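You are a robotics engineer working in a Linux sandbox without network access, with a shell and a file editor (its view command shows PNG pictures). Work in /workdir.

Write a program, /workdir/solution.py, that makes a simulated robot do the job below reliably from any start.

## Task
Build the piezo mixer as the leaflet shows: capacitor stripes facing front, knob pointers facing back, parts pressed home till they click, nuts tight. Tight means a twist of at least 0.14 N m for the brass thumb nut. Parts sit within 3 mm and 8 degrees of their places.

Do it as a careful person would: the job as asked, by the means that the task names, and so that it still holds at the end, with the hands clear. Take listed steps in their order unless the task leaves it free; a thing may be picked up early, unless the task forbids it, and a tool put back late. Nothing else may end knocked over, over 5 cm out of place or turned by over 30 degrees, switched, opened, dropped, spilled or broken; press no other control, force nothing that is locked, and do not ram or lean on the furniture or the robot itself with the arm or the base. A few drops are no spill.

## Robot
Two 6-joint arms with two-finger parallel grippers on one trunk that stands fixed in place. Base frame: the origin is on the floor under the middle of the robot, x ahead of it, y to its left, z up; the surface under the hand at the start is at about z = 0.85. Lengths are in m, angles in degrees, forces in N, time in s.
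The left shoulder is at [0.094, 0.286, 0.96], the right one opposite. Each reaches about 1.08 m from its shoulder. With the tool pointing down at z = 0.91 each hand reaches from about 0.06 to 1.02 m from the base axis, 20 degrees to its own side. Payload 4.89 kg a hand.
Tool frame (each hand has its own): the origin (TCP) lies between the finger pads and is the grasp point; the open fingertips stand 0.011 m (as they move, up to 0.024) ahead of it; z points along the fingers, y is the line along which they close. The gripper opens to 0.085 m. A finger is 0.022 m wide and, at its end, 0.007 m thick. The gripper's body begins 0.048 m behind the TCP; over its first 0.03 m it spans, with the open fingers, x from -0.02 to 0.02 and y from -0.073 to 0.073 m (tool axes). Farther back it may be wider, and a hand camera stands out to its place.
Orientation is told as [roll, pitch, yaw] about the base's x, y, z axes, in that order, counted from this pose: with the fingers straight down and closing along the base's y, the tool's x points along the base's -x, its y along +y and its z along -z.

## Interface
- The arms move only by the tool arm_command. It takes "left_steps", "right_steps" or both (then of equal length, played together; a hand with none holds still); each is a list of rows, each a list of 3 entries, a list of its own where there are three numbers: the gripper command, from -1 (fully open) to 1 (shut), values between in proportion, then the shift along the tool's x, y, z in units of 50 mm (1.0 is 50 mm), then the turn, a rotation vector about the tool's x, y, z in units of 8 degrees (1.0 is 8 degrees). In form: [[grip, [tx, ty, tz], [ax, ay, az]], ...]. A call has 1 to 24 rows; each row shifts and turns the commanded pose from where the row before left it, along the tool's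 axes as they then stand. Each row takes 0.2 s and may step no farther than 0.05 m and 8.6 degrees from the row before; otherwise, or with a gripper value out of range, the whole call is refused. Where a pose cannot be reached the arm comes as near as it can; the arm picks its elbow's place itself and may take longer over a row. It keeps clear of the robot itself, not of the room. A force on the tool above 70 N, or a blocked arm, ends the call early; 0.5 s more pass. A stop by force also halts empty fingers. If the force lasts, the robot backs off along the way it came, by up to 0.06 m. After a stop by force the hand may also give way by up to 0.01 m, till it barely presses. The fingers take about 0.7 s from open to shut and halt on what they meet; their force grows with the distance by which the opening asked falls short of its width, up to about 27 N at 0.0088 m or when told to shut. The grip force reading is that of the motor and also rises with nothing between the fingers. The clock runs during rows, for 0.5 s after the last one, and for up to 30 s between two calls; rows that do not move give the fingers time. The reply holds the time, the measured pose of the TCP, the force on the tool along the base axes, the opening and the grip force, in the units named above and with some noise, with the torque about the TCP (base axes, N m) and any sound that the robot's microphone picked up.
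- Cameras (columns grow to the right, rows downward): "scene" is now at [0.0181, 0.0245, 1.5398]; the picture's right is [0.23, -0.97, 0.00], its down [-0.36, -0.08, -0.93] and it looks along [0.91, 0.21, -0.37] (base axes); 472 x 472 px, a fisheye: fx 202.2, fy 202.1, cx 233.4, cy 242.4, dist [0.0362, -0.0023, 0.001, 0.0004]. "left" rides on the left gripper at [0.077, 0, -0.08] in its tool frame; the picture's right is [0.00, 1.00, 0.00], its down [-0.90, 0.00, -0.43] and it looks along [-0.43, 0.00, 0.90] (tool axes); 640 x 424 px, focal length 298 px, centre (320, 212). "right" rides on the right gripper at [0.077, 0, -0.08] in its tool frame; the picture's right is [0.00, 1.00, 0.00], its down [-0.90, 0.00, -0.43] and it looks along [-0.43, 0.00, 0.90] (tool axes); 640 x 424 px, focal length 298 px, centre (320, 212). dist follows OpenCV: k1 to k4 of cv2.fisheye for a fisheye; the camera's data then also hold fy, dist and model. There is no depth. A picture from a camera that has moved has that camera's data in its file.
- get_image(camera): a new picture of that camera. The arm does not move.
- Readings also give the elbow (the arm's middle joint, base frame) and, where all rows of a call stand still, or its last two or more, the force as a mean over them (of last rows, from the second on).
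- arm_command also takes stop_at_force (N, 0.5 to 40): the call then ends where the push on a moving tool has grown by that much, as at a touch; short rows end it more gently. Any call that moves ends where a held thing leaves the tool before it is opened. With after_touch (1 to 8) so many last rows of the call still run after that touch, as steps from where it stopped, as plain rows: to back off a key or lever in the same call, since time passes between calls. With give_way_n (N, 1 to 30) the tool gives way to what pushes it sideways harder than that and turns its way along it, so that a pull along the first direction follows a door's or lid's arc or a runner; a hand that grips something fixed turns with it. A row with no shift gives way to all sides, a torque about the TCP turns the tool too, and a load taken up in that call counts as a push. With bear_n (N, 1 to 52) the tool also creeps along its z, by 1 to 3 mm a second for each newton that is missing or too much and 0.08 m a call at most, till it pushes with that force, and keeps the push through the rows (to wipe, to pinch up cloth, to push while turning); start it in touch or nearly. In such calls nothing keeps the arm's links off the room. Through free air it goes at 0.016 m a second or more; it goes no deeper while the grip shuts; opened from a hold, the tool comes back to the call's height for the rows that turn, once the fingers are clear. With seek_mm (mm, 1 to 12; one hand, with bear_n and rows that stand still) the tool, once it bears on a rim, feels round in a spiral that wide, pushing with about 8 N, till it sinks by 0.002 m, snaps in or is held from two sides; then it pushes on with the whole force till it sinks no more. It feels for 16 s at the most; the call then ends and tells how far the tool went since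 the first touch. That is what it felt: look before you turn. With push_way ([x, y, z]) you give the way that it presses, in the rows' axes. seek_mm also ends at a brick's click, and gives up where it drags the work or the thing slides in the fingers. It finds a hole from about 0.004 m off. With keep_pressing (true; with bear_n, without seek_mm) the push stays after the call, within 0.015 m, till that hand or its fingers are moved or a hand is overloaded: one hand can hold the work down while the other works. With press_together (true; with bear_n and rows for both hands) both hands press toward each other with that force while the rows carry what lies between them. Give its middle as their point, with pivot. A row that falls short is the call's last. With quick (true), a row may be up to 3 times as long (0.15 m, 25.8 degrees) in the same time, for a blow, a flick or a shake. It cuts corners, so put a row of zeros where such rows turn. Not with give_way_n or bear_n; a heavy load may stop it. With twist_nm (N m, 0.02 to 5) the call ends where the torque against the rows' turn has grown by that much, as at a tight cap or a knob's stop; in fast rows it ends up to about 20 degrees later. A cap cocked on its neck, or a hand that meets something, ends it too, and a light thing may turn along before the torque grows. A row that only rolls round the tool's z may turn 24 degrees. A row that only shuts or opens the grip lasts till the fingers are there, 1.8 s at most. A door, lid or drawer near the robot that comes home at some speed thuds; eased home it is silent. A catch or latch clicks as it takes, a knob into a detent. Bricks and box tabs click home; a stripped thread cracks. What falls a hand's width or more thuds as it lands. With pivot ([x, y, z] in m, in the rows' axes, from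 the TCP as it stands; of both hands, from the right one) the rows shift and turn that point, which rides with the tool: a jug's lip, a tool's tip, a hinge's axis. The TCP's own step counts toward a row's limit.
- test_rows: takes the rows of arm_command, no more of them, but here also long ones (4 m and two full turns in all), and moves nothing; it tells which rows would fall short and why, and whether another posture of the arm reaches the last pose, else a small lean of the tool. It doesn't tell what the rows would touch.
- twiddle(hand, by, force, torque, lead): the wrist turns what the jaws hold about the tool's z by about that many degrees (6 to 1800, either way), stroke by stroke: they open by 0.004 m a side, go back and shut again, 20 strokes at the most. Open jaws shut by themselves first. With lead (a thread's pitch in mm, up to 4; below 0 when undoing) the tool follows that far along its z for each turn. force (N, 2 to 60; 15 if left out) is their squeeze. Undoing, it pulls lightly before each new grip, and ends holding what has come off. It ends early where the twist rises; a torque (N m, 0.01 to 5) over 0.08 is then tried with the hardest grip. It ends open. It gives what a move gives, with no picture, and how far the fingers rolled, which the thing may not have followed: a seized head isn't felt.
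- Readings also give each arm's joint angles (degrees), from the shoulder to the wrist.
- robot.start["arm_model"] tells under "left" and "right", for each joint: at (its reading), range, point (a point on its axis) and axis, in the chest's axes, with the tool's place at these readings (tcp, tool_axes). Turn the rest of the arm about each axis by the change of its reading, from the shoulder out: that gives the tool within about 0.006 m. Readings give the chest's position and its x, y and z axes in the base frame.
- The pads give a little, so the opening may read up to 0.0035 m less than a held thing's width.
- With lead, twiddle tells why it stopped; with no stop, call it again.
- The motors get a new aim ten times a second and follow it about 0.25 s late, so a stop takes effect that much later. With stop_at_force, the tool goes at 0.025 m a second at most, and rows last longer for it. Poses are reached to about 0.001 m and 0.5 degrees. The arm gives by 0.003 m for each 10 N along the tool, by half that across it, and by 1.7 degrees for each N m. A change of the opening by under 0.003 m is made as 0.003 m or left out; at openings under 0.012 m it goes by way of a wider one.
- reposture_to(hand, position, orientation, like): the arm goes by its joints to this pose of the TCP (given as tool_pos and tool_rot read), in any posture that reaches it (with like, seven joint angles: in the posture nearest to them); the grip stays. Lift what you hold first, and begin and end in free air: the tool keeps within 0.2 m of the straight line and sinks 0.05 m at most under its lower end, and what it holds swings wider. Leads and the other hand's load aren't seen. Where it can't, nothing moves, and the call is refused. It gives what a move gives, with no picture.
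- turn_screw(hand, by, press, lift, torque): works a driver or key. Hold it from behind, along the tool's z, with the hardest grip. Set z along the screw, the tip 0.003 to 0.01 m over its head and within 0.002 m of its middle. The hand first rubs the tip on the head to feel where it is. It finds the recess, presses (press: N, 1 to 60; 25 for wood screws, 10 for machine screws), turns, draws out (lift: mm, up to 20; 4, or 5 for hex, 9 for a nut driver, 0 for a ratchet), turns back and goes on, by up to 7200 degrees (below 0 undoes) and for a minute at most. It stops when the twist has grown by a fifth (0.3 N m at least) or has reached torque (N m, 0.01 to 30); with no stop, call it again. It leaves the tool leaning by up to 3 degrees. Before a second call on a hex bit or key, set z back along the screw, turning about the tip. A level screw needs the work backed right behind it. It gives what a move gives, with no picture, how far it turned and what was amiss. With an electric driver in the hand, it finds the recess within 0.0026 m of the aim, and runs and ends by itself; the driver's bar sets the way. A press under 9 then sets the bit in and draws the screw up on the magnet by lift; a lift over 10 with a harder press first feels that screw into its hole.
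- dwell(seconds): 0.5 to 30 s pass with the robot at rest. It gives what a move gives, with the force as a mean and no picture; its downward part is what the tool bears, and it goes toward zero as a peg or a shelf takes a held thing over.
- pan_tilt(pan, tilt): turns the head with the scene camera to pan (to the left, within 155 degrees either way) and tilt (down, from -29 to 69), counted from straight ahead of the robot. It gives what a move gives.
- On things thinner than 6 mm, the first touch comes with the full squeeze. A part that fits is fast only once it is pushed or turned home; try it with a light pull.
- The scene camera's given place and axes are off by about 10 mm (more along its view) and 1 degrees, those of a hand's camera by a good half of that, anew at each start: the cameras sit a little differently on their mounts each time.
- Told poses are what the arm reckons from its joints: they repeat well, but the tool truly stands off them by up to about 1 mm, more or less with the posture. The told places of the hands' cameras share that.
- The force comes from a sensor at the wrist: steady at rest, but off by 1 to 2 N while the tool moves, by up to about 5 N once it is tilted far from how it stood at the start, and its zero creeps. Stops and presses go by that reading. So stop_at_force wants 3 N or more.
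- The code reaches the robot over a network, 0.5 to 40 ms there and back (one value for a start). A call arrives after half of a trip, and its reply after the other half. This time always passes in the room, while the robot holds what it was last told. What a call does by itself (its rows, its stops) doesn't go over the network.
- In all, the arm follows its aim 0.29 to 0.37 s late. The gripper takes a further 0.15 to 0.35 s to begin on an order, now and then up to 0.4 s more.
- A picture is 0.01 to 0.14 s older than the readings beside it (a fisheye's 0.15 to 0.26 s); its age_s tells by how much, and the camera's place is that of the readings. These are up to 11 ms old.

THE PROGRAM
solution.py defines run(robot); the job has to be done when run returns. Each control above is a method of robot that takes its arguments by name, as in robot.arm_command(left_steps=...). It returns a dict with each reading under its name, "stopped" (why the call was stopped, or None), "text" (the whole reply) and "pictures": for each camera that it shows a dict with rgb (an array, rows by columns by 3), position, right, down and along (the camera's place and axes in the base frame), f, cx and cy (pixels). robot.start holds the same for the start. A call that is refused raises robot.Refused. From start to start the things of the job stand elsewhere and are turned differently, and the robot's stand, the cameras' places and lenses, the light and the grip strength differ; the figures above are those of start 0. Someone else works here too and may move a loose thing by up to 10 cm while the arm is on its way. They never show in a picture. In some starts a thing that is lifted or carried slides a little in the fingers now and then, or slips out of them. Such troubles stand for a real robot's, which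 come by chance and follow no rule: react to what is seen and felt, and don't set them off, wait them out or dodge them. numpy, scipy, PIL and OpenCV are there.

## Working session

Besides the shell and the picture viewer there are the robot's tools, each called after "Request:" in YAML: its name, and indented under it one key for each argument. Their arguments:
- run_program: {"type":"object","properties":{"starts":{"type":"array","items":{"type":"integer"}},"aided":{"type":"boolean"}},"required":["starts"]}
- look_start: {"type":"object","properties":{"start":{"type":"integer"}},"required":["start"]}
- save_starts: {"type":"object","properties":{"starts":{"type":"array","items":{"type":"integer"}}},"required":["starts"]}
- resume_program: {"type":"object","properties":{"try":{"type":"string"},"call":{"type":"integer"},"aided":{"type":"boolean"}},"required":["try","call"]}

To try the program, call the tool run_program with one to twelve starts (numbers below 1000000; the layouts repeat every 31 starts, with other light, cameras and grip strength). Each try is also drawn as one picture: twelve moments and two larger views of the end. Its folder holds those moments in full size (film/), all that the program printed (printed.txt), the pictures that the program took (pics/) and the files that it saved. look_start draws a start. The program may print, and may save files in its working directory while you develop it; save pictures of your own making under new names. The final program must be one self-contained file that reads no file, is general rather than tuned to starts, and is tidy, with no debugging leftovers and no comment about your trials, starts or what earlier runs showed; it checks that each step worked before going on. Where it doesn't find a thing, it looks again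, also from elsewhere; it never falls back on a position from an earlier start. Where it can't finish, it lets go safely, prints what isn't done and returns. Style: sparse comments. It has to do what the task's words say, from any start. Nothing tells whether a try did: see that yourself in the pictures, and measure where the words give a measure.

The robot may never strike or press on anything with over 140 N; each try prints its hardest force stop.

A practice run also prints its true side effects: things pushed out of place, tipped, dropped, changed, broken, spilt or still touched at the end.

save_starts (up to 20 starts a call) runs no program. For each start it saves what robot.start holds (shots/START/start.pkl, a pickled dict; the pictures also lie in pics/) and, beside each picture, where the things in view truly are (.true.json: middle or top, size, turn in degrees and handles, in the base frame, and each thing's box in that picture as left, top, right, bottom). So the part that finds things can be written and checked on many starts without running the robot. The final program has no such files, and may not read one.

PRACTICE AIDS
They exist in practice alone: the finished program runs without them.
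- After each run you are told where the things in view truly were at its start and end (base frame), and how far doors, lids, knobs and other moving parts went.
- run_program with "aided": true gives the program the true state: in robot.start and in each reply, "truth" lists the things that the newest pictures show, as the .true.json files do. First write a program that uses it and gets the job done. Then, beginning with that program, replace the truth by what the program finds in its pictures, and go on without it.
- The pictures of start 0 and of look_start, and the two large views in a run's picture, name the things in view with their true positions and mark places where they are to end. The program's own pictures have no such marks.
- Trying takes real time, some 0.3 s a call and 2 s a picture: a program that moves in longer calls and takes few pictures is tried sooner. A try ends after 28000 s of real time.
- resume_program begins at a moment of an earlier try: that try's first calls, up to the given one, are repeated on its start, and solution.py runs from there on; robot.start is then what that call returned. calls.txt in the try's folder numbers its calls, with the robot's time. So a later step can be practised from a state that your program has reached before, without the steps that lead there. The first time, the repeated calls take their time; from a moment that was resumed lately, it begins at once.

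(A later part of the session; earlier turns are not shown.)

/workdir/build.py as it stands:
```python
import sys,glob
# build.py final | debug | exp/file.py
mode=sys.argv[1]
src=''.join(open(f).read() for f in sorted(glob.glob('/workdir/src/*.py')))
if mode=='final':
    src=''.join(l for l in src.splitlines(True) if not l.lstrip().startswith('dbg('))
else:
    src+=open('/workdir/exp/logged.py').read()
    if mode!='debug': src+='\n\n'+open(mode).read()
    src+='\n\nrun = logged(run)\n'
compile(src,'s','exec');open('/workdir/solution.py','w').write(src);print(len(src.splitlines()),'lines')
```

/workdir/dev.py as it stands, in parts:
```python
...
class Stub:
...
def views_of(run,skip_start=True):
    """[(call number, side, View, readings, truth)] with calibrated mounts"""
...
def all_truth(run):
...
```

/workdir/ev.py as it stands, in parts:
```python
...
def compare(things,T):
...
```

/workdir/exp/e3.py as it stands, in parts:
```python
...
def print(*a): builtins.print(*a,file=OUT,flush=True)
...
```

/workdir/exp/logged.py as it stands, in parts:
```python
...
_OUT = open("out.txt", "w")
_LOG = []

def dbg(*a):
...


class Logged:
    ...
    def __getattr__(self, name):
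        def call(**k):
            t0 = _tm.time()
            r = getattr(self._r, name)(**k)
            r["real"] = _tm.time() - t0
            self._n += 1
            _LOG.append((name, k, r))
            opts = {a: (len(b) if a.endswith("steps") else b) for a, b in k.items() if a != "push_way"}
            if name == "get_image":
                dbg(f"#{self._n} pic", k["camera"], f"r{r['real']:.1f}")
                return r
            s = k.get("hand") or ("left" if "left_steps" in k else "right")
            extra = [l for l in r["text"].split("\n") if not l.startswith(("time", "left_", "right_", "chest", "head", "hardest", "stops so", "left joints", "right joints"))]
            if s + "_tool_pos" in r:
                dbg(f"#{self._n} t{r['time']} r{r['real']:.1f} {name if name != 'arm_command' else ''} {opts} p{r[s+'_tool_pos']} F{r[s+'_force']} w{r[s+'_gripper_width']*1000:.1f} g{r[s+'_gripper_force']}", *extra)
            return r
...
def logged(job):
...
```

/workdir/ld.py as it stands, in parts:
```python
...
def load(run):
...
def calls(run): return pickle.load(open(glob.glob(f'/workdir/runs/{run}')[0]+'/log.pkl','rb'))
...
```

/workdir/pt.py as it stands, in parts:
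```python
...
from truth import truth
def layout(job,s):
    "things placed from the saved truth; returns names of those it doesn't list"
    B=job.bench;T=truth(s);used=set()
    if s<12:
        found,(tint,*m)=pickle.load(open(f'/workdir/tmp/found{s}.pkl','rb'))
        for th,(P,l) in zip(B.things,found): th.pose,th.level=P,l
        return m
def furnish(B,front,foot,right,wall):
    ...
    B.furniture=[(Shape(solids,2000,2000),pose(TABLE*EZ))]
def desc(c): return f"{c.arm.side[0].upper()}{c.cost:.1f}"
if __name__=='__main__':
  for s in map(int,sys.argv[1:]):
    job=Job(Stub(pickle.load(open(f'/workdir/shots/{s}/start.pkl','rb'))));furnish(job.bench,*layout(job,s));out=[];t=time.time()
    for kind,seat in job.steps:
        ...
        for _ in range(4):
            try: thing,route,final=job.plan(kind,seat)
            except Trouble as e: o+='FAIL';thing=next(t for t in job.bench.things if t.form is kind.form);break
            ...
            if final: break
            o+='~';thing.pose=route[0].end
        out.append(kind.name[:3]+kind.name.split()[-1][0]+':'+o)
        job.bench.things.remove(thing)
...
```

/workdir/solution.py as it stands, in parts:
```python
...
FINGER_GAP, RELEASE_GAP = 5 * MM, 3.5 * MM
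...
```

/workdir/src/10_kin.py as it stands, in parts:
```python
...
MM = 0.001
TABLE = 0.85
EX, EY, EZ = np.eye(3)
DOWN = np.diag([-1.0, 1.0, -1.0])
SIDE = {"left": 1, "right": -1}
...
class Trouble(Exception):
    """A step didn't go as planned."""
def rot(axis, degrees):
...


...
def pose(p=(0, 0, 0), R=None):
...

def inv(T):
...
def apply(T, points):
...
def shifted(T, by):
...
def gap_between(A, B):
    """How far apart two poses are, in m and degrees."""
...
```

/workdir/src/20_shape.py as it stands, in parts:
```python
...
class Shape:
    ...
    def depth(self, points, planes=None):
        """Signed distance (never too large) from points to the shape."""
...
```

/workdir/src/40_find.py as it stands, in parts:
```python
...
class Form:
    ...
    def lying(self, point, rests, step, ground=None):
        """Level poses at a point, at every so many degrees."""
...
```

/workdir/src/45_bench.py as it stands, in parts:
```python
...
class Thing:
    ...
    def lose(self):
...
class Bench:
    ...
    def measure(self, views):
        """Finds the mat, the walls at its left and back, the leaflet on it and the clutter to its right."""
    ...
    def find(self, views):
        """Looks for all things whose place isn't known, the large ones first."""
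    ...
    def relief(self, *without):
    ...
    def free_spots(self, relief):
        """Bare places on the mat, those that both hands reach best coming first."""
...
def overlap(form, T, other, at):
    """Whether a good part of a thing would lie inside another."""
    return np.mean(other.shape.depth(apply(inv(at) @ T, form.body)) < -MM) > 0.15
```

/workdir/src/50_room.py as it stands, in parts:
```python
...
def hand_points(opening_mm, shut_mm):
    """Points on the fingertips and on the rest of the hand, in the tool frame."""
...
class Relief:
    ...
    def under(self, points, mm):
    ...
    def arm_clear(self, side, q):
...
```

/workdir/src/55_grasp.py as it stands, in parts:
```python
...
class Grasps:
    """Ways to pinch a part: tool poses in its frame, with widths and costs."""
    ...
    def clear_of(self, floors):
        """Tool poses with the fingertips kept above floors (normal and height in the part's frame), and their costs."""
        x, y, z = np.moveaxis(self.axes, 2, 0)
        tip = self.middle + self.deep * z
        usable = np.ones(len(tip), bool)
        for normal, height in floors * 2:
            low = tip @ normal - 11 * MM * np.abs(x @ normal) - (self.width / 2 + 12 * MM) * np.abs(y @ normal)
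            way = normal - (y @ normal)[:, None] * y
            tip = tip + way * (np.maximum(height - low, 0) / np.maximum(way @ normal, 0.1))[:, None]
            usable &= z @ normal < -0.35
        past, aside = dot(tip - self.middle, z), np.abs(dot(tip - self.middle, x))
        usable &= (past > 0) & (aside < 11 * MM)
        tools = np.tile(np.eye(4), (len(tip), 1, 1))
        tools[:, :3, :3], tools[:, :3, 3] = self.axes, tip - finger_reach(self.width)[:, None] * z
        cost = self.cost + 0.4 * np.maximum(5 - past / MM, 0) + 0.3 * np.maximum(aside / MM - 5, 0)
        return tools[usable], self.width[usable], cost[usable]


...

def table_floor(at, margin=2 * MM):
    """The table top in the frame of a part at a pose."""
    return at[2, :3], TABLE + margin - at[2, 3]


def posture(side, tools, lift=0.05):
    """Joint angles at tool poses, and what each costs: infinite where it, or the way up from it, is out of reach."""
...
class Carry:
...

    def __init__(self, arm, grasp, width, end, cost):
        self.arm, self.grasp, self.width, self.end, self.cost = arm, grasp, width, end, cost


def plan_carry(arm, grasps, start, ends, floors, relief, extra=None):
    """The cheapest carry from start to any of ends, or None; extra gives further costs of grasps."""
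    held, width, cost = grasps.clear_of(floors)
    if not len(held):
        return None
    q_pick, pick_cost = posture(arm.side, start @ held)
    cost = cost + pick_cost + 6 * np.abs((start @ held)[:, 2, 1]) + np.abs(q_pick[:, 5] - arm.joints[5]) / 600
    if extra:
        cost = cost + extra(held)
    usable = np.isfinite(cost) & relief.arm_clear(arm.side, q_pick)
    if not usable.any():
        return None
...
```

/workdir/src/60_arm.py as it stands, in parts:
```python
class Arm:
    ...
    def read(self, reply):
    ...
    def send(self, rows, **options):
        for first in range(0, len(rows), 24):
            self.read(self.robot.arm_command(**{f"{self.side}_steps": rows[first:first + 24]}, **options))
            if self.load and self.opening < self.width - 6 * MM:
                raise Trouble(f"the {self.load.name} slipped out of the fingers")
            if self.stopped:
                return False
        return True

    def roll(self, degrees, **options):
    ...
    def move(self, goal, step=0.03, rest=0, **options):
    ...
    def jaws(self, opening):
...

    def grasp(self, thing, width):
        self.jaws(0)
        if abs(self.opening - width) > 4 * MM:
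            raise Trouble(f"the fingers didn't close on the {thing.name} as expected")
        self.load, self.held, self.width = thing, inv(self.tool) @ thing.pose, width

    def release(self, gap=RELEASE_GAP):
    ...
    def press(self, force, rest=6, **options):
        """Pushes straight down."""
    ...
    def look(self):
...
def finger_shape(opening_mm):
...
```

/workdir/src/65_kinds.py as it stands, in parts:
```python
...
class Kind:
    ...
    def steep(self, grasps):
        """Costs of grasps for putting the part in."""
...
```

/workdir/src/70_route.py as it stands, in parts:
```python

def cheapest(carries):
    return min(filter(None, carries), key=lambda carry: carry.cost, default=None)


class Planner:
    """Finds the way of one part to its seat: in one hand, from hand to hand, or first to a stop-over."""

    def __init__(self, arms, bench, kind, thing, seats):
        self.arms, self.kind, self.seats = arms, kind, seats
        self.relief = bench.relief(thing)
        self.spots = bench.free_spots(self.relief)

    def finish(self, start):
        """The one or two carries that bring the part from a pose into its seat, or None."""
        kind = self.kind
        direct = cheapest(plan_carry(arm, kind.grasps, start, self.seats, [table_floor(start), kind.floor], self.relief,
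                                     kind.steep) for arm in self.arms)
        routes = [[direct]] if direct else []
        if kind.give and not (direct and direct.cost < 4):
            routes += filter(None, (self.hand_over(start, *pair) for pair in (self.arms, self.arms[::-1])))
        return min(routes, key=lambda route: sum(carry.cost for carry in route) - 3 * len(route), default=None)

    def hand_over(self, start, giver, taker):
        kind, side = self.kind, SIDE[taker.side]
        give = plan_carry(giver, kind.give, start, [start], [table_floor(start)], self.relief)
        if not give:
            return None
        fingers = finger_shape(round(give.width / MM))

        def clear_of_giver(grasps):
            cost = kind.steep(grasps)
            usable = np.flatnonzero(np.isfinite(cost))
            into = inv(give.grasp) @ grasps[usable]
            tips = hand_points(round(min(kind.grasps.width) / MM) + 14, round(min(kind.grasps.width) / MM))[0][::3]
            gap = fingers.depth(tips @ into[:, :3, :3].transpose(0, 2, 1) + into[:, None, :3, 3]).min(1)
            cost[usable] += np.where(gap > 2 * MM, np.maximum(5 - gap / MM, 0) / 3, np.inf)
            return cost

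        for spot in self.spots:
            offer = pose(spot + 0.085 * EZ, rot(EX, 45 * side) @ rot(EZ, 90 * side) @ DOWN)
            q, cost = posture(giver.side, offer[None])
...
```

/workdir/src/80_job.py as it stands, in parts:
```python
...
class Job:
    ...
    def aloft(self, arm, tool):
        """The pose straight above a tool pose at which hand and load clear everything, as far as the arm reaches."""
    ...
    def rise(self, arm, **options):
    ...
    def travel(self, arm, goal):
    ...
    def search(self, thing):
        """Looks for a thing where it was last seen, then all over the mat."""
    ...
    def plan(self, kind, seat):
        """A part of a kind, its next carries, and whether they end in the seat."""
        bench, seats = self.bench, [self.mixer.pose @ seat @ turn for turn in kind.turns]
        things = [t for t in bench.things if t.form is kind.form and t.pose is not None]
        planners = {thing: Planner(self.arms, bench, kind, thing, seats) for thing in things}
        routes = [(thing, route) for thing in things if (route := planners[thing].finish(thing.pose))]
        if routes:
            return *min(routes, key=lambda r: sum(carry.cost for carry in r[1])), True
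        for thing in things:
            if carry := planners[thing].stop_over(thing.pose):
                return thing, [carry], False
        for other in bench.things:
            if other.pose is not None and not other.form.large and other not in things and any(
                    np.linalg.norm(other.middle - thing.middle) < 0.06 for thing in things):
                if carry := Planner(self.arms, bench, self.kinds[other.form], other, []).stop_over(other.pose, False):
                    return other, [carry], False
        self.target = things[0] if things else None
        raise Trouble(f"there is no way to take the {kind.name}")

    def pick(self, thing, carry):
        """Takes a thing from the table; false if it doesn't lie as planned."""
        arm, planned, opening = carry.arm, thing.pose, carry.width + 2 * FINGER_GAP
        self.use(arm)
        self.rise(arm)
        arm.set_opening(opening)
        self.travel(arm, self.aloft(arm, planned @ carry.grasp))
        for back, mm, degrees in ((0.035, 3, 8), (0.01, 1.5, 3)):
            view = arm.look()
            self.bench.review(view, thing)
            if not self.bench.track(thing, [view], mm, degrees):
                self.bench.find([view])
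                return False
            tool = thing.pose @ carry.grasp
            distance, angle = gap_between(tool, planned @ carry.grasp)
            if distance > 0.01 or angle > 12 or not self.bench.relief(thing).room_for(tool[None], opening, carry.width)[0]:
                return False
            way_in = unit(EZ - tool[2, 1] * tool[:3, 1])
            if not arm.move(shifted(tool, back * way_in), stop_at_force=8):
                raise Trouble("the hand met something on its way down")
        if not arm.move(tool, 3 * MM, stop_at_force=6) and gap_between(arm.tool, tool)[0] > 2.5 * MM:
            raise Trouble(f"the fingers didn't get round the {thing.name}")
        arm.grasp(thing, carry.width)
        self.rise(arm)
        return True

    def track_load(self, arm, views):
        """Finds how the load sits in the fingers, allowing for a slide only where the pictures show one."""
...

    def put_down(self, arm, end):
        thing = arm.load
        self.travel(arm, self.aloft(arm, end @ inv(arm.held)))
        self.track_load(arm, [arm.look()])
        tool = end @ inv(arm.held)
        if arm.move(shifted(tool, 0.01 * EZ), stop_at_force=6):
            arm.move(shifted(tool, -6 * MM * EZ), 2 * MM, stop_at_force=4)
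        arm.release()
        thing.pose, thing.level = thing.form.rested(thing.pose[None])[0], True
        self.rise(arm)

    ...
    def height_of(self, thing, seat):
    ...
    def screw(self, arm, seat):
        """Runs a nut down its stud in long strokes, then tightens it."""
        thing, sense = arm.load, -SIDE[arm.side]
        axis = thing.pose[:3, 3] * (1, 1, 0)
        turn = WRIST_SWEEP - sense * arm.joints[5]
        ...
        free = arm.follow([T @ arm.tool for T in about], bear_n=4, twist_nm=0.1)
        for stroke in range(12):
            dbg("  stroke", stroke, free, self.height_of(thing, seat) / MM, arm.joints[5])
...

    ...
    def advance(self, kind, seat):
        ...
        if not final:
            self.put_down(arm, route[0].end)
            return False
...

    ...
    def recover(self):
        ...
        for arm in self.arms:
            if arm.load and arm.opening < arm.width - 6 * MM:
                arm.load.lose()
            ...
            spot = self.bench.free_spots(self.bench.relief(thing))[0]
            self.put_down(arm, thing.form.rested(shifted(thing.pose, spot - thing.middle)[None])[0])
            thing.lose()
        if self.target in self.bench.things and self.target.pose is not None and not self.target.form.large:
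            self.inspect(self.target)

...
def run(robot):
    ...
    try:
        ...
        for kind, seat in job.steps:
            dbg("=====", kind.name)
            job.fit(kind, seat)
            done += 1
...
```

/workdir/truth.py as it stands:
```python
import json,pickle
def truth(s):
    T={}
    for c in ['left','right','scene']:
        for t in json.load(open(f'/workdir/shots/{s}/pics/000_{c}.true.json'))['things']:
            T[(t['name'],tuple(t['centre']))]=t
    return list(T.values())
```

View /workdir/tmp/a.png

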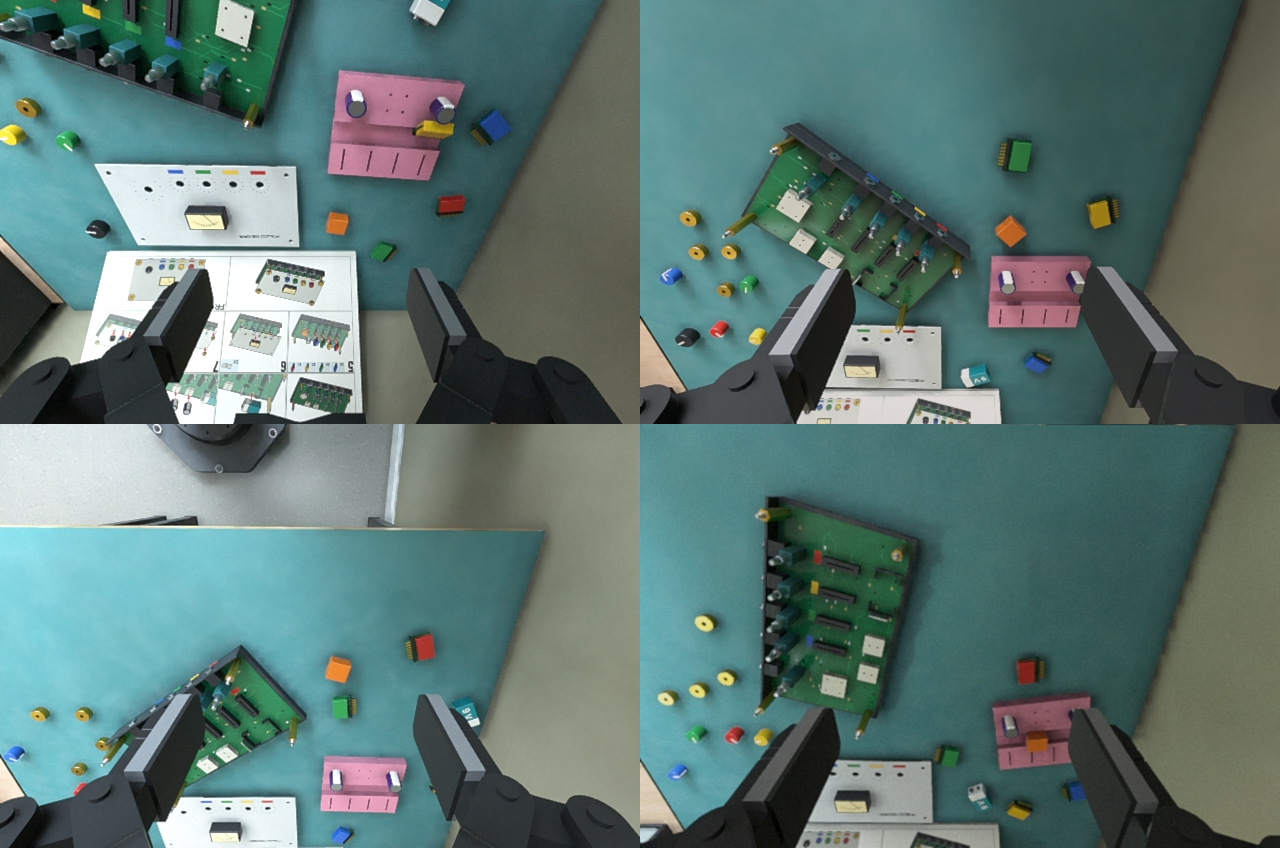

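```bash
cd /workdir && python - <<'EOF'
import re
def sub(f,a,b,n=1):
    s=open(f).read();assert s.count(a)>=1,(f,a);open(f,'w').write(s.replace(a,b) if n==0 else s.replace(a,b,n))
sub('src/45_bench.py','''    return np.mean(other.shape.depth(apply(inv(at) @ T, form.body)) < -MM) > 0.15''','''    core = 0.7 * form.body + 0.3 * form.middle
    return np.mean(other.shape.depth(apply(inv(at) @ T, core)) < -0.5 * MM) > 0.2''')
sub('src/55_grasp.py','''def table_floor(at, margin=2 * MM):
    """The table top in the frame of a part at a pose."""
    return at[2, :3], TABLE + margin - at[2, 3]
''','''def loose_pinches(points):
    """Level pinches across a thing however it lies, given by points about its middle; skew ones cost more."""
    axes = np.array([rot(EZ, angle) @ EY for angle in range(0, 360, 10)])
    spans = [points[np.abs(points @ np.cross(axis, EZ)) < 11 * MM] @ axis / MM for axis in axes]
    widths = np.array([np.ptp(span) for span in spans])
    skew = widths - np.min([np.roll(widths, k) for k in range(-4, 5)], 0)
    return [(axis, np.ceil(np.ptp(span)), axis * (span.min() + span.max()) / 2, 7, extra / 4)
            for axis, span, extra in zip(axes, spans, skew)]


def level_floor(at, height=TABLE):
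    """A plane just over a height, in the frame of a part at a pose."""
    return at[2, :3], height + 2 * MM - at[2, 3]
''')
sub('src/55_grasp.py','''    def __init__(self, arm, grasp, width, end, cost):
        self.arm, self.grasp, self.width, self.end, self.cost = arm, grasp, width, end, cost
''','''    def __init__(self, arm, grasp, width, end, cost):
        self.arm, self.grasp, self.width, self.end, self.cost = arm, grasp, width, end, cost
        self.loose = False
''')
sub('src/55_grasp.py','''    held, width, cost = grasps.clear_of(floors)
''','''    heights = {TABLE, round(float(relief.under(start[:3, 3], 24)), 3)}
    held, width, cost = map(np.concatenate, zip(*(grasps.clear_of([level_floor(start, h), *floors]) for h in heights)))
''')
open('src/70_route.py','w').write('''

def cheapest(carries):
    return min(filter(None, carries), key=lambda carry: carry.cost, default=None)


def price(route):
    """How awkward one carry or a hand-over is; the slant that each hand-over has doesn't count."""
    return sum(carry.cost for carry in route) - 5 * (len(route) - 1) if route else np.inf


class Planner:
    """Finds the way of one part to its seat: in one hand, from hand to hand, or first to a stop-over."""

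    def __init__(self, arms, bench, kind, thing, seats):
        self.arms, self.kind, self.seats, self.start = arms, kind, seats, thing.pose
        self.relief = bench.relief(thing)
        self.spots = bench.free_spots(self.relief)

    def carry(self, grasps, start, ends, floors=(), extra=None):
        return cheapest(plan_carry(arm, grasps, start, ends, floors, self.relief, extra) for arm in self.arms)

    def finish(self, start):
        """The one or two carries that bring the part from a pose into its seat, or None."""
        kind = self.kind
        direct = self.carry(kind.grasps, start, self.seats, [kind.floor], kind.steep)
        routes = [direct and [direct]]
        if kind.give and price(routes[0]) > 4:
            routes += [self.hand_over(start, *pair) for pair in (self.arms, self.arms[::-1])]
        return min(routes, key=price)

    def hand_over(self, start, giver, taker):
        kind, side = self.kind, SIDE[taker.side]
        give = plan_carry(giver, kind.give, start, [start], [], self.relief)
        if not give:
            return None
        fingers = finger_shape(round(give.width / MM))

        def clear_of_giver(grasps):
            cost = kind.steep(grasps)
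            usable = np.flatnonzero(np.isfinite(cost))
            into = inv(give.grasp) @ grasps[usable]
            tips = hand_points(round(min(kind.grasps.width) / MM) + 14, round(min(kind.grasps.width) / MM))[0][::3]
            gap = fingers.depth(tips @ into[:, :3, :3].transpose(0, 2, 1) + into[:, None, :3, 3]).min(1)
            cost[usable] += np.where(gap > 2 * MM, np.maximum(5 - gap / MM, 0) / 3, np.inf)
            return cost

        for spot in self.spots:
            offer = pose(spot + 0.085 * EZ, rot(EX, 45 * side) @ rot(EZ, 90 * side) @ DOWN)
            q, cost = posture(giver.side, offer[None])
            if np.isfinite(cost[0]) and self.relief.arm_clear(giver.side, q)[0]:
                give.end = offer @ inv(give.grasp)
                take = plan_carry(taker, kind.grasps, give.end, self.seats, [kind.floor], self.relief, clear_of_giver)
                if take:
                    return [give, take]
        return None

    def stop_over(self, limit):
        """A carry to a bare spot from where the part goes on at a price under limit, or at least lies nearer to upright."""
        form, start, fallback = self.kind.form, self.start, None
        rests = [rest for rest in form.rests if not (self.kind.give and rest[2, 2] > 0.9)]
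        for spot in self.spots[:2]:
            for rest in rests:
                ends = list(form.lying(spot, [rest], 30))
                while ends and (carry := self.carry(self.kind.grasps, start, ends, [level_floor(ends[0])])):
                    if max(price(self.finish(carry.end)), carry.cost) < limit:
                        return carry
                    if rest[2, 2] > start[2, 2] + 0.5 and limit == np.inf:
                        fallback = fallback or carry
                    ends = [end for end in ends if gap_between(end, carry.end)[1] > 40]
        return fallback

    def fetch(self):
        """A carry that brings the part to a bare spot in whatever pinch reaches it."""
        form, start = self.kind.form, self.start
        middle = pose(apply(start, form.middle))
        grasps = Grasps(loose_pinches(apply(start, form.shape.points) - middle[:3, 3]), range(25, 160, 5))
        lift = (middle[2, 3] - TABLE - form.gap(start, None)[0]) * EZ
        ends = [pose(spot + lift, rot(EZ, yaw)) for spot in self.spots[:2] for yaw in range(0, 360, 45)]
        carry = self.carry(grasps, middle, ends, [level_floor(ends[0])])
        if carry:
            carry.grasp, carry.end = inv(start) @ middle @ carry.grasp, carry.end @ inv(middle) @ start
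            carry.loose = True
        return carry
''')
sub('src/55_grasp.py','for normal, height in floors * 2:','for normal, height in [*floors] * 2:')
s=open('src/80_job.py').read()
a=s.index('        planners = {thing: Planner');b=s.index('        self.target = things[0]')
s=s[:a]+'''        planners = {thing: Planner(self.arms, bench, kind, thing, seats) for thing in things}
        thing, route = min(((t, planners[t].finish(t.pose)) for t in things), key=lambda option: price(option[1]))
        if price(route) > 4.5:
            for other in things:
                if carry := planners[other].stop_over(price(route) - 1):
                    return other, [carry], False
        if route:
            return thing, route, True
        neighbours = [t for t in bench.things if t.pose is not None and not t.form.large and t not in things
                      and any(np.linalg.norm(t.middle - thing.middle) < 0.06 for thing in things)]
        for other in things + neighbours:
            if carry := Planner(self.arms, bench, self.kinds[other.form], other, []).fetch():
                return other, [carry], False
'''+s[b:]
open('src/80_job.py','w').write(s)
EOF
cat > mkb.py <<'EOF'
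"cache the bench after the survey: mkb.py run..."
from dev import *
from ev import compare
for run in sys.argv[1:]:
    job=Job(Stub(calls(run)[0][2]));B=job.bench;V=[v for _,_,v,_,_ in views_of(run)][:6]
    B.measure(V);B.find(V);s=int(run.split('start')[1])%31
    print(s,*compare(B.things,all_truth(run)),sep=' | ',flush=True)
    pickle.dump(([(t.pose,t.level) for t in B.things],{k:v for k,v in vars(B).items() if k!='things'}),open(f'/workdir/tmp/bench{s}.pkl','wb'))
EOF
python - <<'EOF'
s=open('/workdir/pt.py').read()
a=s.index('def layout');b=s.index('def desc')
s=s[:a]+'''def layout(s):
    job=Job(Stub(pickle.load(open(f'/workdir/shots/{s}/start.pkl','rb'))));found,rest=pickle.load(open(f'/workdir/tmp/bench{s}.pkl','rb'))
    for th,(P,l) in zip(job.bench.things,found): th.pose,th.level=P,l
    vars(job.bench).update(rest);return job
'''+s[b:]
s=s.replace("job=Job(Stub(pickle.load(open(f'/workdir/shots/{s}/start.pkl','rb'))));furnish(job.bench,*layout(job,s));out","job=layout(s);out")
s=s.replace("            try: thing","            if all(t.pose is None for t in job.bench.things if t.form is kind.form): o='LOST';thing=next(t for t in job.bench.things if t.form is kind.form);break\n            try: thing")
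s=s.replace("o+='~';thing.pose=route[0].end","o+='~~' if route[0].loose else '~';thing.pose=route[0].end if not route[0].loose or thing.level else thing.form.lying(route[0].end[:3,3],thing.form.rests[-2:-1],360)[0]")
s=s.replace("out.append(kind.name[:3]+kind.name.split()[-1][0]+':'+o)","out+=[kind.name[:3]+kind.name.split()[-1][0]+':'+o] if len(o)>4 or o[-3:]>'2.5' else []")
open('/workdir/pt.py','w').write(s)
EOF
export OMP_NUM_THREADS=1 OPENBLAS_NUM_THREADS=1
(python mkb.py 008_start{0,1,2,3,4,5} > tmp/o1 2>&1 & python mkb.py 008_start{6,7,8,9,10,11} > tmp/o2 2>&1; wait); cat tmp/o1 tmp/o2 | cut -c1-300
```

```text
0 | red knob d[-1. -2.  0.] tilt 0/0 yaw -18
1
2 | capacitor d[-4.  3. -0.] tilt 90/90 yaw 0 | panel d[-5. -0.  4.] tilt 1/0 yaw -0
3
4
5 | nut d[ 4.  3. -0.] tilt 0/0 yaw 0 | red knob d[2. 3. 0.] tilt 0/0 yaw -13 | yellow knob d[-0.  1.  0.] tilt 0/0 yaw 14
6
7 | yellow card d[-1.  6.  3.] tilt 92/39 yaw 0
8 | panel d[-4.  2.  3.] tilt 1/0 yaw -0 | yellow knob d[-3.  1.  0.] tilt 0/0 yaw 25 | blue knob d[-3.  2.  0.] tilt 0/0 yaw -27
9 | yellow card d[ 3.  3. -3.] tilt 77/77 yaw 0
10 | yellow knob d[ 0. -2.  0.] tilt 0/0 yaw 23
11 | module d[ 2.  1. -6.] tilt 0/7 yaw 0 | yellow knob d[-2.  1.  0.] tilt 0/0 yaw 15
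```

```bash
cd /workdir && export OMP_NUM_THREADS=1 OPENBLAS_NUM_THREADS=1; (python pt.py 0 1 2 3 4 5 > tmp/o1 2>&1 & python pt.py 6 7 8 9 10 11 > tmp/o2 2>&1; wait); cat tmp/o1 tmp/o2
```

```text
0 24 s capc:L1.0>R7.1 redc:L2.5~L0.5>R6.7 yelc:L0.6>R6.7 grec:L0.5~R0.7>L6.7 bluc:L1.5>R5.0 blak:L3.1
1 23 s redc:L2.1~R0.5>L6.8 yelc:L0.8>R6.7 grec:L4.6~L0.5>R6.7 bluc:L4.6~R0.6>L6.8
2 23 s batb:L5.2~~L2.6 capc:L0.1>R4.4 redc:L3.3~R0.7~R0.7>L6.7 yelc:L0.5~R0.7>L6.7 grec:L0.5>R7.0 bluc:L4.6~R0.7>L6.7 yelk:R3.3
3 23 s capc:L0.3>R8.4 modm:L3.7~L0.1 redc:L2.0~R0.5>L6.5 yelc:L0.5~~R0.5>L6.5 grec:L0.6>R7.1 bluc:L2.5~R0.6>L6.5 blak:R3.9
4 23 s batb:L0.7~L1.9 redc:L0.6~R0.5>L6.7 yelc:L0.6~R0.5>L6.7 grec:L3.0~R0.7~R0.7>L6.7 bluc:L4.0~~R0.5>L6.7 blak:L3.2
5 23 s batb:L4.4~~L1.6 redc:L1.6~R0.6>L6.6 yelc:L6.4~~L0.5>R6.5 grec:L0.6>R6.6 bluc:L0.7>R6.6
6 23 s batb:L3.3 redc:L4.8~~L0.5>R6.7 yelc:L3.3~L0.7>R6.7 grec:L0.6>R6.7 bluc:L1.1>R5.8
7 24 s batb:L0.5~L1.7 capc:FAIL redc:L4.0~~R0.7>L6.6 yelc:L0.6~~R0.5>L6.6 grec:FAIL bluc:L7.7~R0.6>L6.6 blak:L4.2
8 23 s modm:L2.1~L0.2 redc:L4.6~R0.7>L6.6 yelc:L0.5~R0.7>L6.6 grec:L0.5~R0.5>L6.6 bluc:R0.6~R1.6>L6.6 blak:L3.0
9 21 s capc:L2.7 redc:L4.8~~R0.7>L6.6 yelc:FAIL grec:L1.5>R5.4 bluc:L4.7~R0.5>L6.5
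10 23 s batb:L1.2~~L1.6 redc:L7.1~R0.6>L6.6 yelc:L3.3~R1.2>L6.6 grec:L0.6>R8.9 bluc:L2.0~~L0.5>R6.6 redk:L3.2
11 23 s batb:L2.7 modm:L3.7 redc:L0.6>R6.6 yelc:L2.0>R4.1 grec:L0.6>R6.6 bluc:L3.9~R0.6>L6.7
```

```bash
cd /workdir && cat > ed.py <<'EOF'
def sub(f,a,b):
    import glob
    f=glob.glob(f'/workdir/src/{f}*')[0] if f.isdigit() else f
    s=open(f).read();assert s.count(a)==1,(f,s.count(a),a);open(f,'w').write(s.replace(a,b))
def between(f,a,b,new):
    "replaces from the start of a up to (not including) b"
    import glob
    f=glob.glob(f'/workdir/src/{f}*')[0] if f.isdigit() else f
    s=open(f).read();assert s.count(a)==1,(f,s.count(a),a);i=s.index(a);j=s.index(b,i+1) if b else len(s);open(f,'w').write(s[:i]+new+s[j:])
EOF
python - <<'EOF'
from ed import *
sub('80','''        if price(route) > 4.5:
            for other in things:
                if carry := planners[other].stop_over(price(route) - 1):
                    return other, [carry], False
''','''        for limit in (3.5, price(route) - 1) if price(route) > 4.5 else ():
            for other in things:
                if carry := planners[other].stop_over(limit):
                    return other, [carry], False
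''')
sub('60','''    def grasp(self, thing, width):
        self.jaws(0)
        if abs(self.opening - width) > 4 * MM:
            raise Trouble(f"the fingers didn't close on the {thing.name} as expected")
        self.load, self.held, self.width = thing, inv(self.tool) @ thing.pose, width
''','''    def grasp(self, thing, width, loose=False):
        self.jaws(0)
        if not (width / 4 if loose else width - 4 * MM) < self.opening < width + 4 * MM:
            raise Trouble(f"the fingers didn't close on the {thing.name} as expected")
        self.load, self.held, self.width = thing, inv(self.tool) @ thing.pose, width
''')
sub('60','''            if self.load and self.opening < self.width - 6 * MM:
''','''            if self.load and self.opening < self.width / 4:
''')
sub('80','arm.load and arm.opening < arm.width - 6 * MM','arm.load and arm.opening < arm.width / 4')
sub('80','arm.grasp(thing, carry.width)','arm.grasp(thing, carry.width, carry.loose)')
between('80','    def put_down(self','    def hand_over','''    def put_down(self, arm, end, loose):
        """Lowers the load till it touches the table, lets go and sees how it lies."""
        thing = arm.load
        self.travel(arm, self.aloft(arm, end @ inv(arm.held)))
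        if not loose:
            self.track_load(arm, [arm.look()])
        tool = end @ inv(arm.held)
        if arm.move(shifted(tool, 0.012 * EZ), stop_at_force=6):
            arm.move(shifted(tool, -0.012 * EZ), 2 * MM, stop_at_force=4)
        arm.release(FINGER_GAP)
        self.rise(arm)
        thing.lose()
        self.bench.find([arm.look()])
        self.search(thing)

''')
sub('80','self.put_down(arm, route[0].end)','self.put_down(arm, route[0].end, route[0].loose)')
sub('80','''spot - thing.middle)[None])[0])
            thing.lose()
''','''spot - thing.middle)[None])[0], True)
''')
between('80','        for stroke in range(12):','            arm.release()\n            arm.move(pose(np.r_[axis','''        if arm.move(shifted(arm.tool, 4 * MM * EZ), MM, stop_at_force=4):
            raise Trouble("the nut didn't catch its thread")
        arm.press(2, rest=2)
        for _ in range(12):
            dbg("  stroke", free, self.height_of(thing, seat) / MM, arm.joints[5])
            if not free:
                break
''')
sub('80','''            dbg("=====", kind.name)
''','''            dbg("=====", kind.name, CHECKPOINT(job, done))
''')
s=open('exp/logged.py').read()
s+='''

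class _Pickler(_pk.Pickler):
    def persistent_id(self, o):
        if isinstance(o, type) and globals().get(o.__name__) is o:
            return o.__name__
        if isinstance(o, Logged):
            return "robot"


def CHECKPOINT(job, done):
    things = [(t.name, t.pose, t.level) for t in job.bench.things]
    if done == 0:
        with open("job.pkl", "wb") as f:
            _Pickler(f).dump(job)
    _LOG.append(("checkpoint", {"done": done, "things": things}, {}))
    return f"cpu {_tm.process_time():.0f}"
'''
s=s.replace('''            _LOG.append((name, k, r))
''','''            _LOG.append((name, k, r))
''')
s=s.replace('''    _LOG.append(("checkpoint", {"done": done, "things": things}, {}))
''','''    _STATES.append((len(_LOG) - 1, things))
    _pk.dump(_STATES, open("states.pkl", "wb"))
''').replace("_LOG = []","_LOG, _STATES = [], []")
open('exp/logged.py','w').write(s)
EOF
cat ld.py; df -h /workdir | tail -1; python build.py debug
```

```text
import pickle,numpy as np,cv2
def load(run):
    L=pickle.load(open(f'/workdir/runs/{run}/log.pkl','rb'))
    return [(n,s,d['pictures'][s]) for n,s,d in L]
def bgr(p): return np.ascontiguousarray(p['rgb'][:,:,::-1])
import glob
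def calls(run): return pickle.load(open(glob.glob(f'/workdir/runs/{run}')[0]+'/log.pkl','rb'))
def pics(run):
    """list of (call number, side, picture, last readings, truth)"""
    out=[];last=None
    for n,(name,k,r) in enumerate(calls(run)):
        if 'left_tool_pos' in r: last=r
        if name in('get_image','start'):
            for s,p in r['pictures'].items():
                if s!='scene': out.append((n,s,p,last,r.get('truth')))
    return out
/dev/vda        252G  2.0G   80G   3% /
1837 lines
```

Request:
run_program:
  starts: [1]
  aided: true

```text
start 1: the program ran to its end; ended at 416 s after 194 calls; force stops 0; side effects: none; picture: runs/009_start1/film.png
truly, at the start (base frame, m): mixer chassis middle [0.545, 0.287, 0.887], turned 24.0 degrees; mixer panel middle [0.787, 0.331, 0.872], turned -91.0 degrees; block battery middle [0.864, 0.571, 0.859], turned 175.0 degrees; purple capacitor middle [0.619, 0.522, 0.873], turned -90.0 degrees; orange output module middle [0.548, 0.546, 0.862], turned 5.0 degrees; red channel card middle [0.587, 0.67, 0.856], turned -66.0 degrees; yellow channel card middle [0.764, 0.51, 0.856], turned -24.0 degrees; blue channel card middle [0.786, 0.667, 0.856], turned -40.0 degrees; brass thumb nut middle [0.58, 0.124, 0.855], turned -72.0 degrees; brass thumb nut middle [0.478, 0.111, 0.855], turned -77.0 degrees; brass thumb nut middle [0.654, 0.131, 0.855], turned -139.0 degrees; brass thumb nut middle [0.593, 0.076, 0.855], turned -68.0 degrees; red level knob middle [0.66, 0.077, 0.858], turned 23.0 degrees; yellow level knob middle [0.814, 0.122, 0.858], turned -141.0 degrees; green level knob middle [0.721, 0.151, 0.858], turned -85.0 degrees; blue level knob middle [0.708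, 0.067, 0.858], turned -48.0 degrees
truly, at the end (base frame, m): mixer chassis middle [0.545, 0.288, 0.887], turned 23.0 degrees; mixer panel middle [0.787, 0.331, 0.872], turned -91.0 degrees; block battery middle [0.468, 0.312, 0.877], turned 23.0 degrees; purple capacitor middle [0.414, 0.411, 0.861], turned -14.0 degrees; purple capacitor middle [0.587, -0.153, 0.861], turned -76.0 degrees; orange output module middle [0.548, 0.546, 0.862], turned 5.0 degrees; red channel card middle [0.587, 0.67, 0.856], turned -66.0 degrees; yellow channel card middle [0.764, 0.51, 0.856], turned -24.0 degrees; blue channel card middle [0.786, 0.667, 0.856], turned -40.0 degrees; red level knob middle [0.66, 0.077, 0.858], turned 23.0 degrees; blue level knob middle [0.708, 0.067, 0.858], turned -48.0 degrees; panel rest middle [0.787, 0.331, 0.856], turned -91.0 degrees; pink parts rack middle [0.655, 0.57, 0.857], turned -90.0 degrees; sprung tester contact middle [0.59, -0.395, 0.868], slid to -0.0 (shut 0.0, open 0.003); sponge middle [0.6, -0.28, 0.866]; battery tester middle [0.61, -0.42, 0.861], turned -90.0 degrees
truly, parts that move: sprung tester contact slides from 0 (shut) to 3 (open) mm: -0 at the start, -0 to -0 on the way, -0 at the end
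Stopped: there is no way to take the capacitor. Not done: capacitor, capacitor, module, red card, yellow card, green card, blue card, panel, nut, nut, nut, nut, red knob, yellow knob, green knob, blue knob, black knob
real 722 cpu 69 from 19:09:59
```

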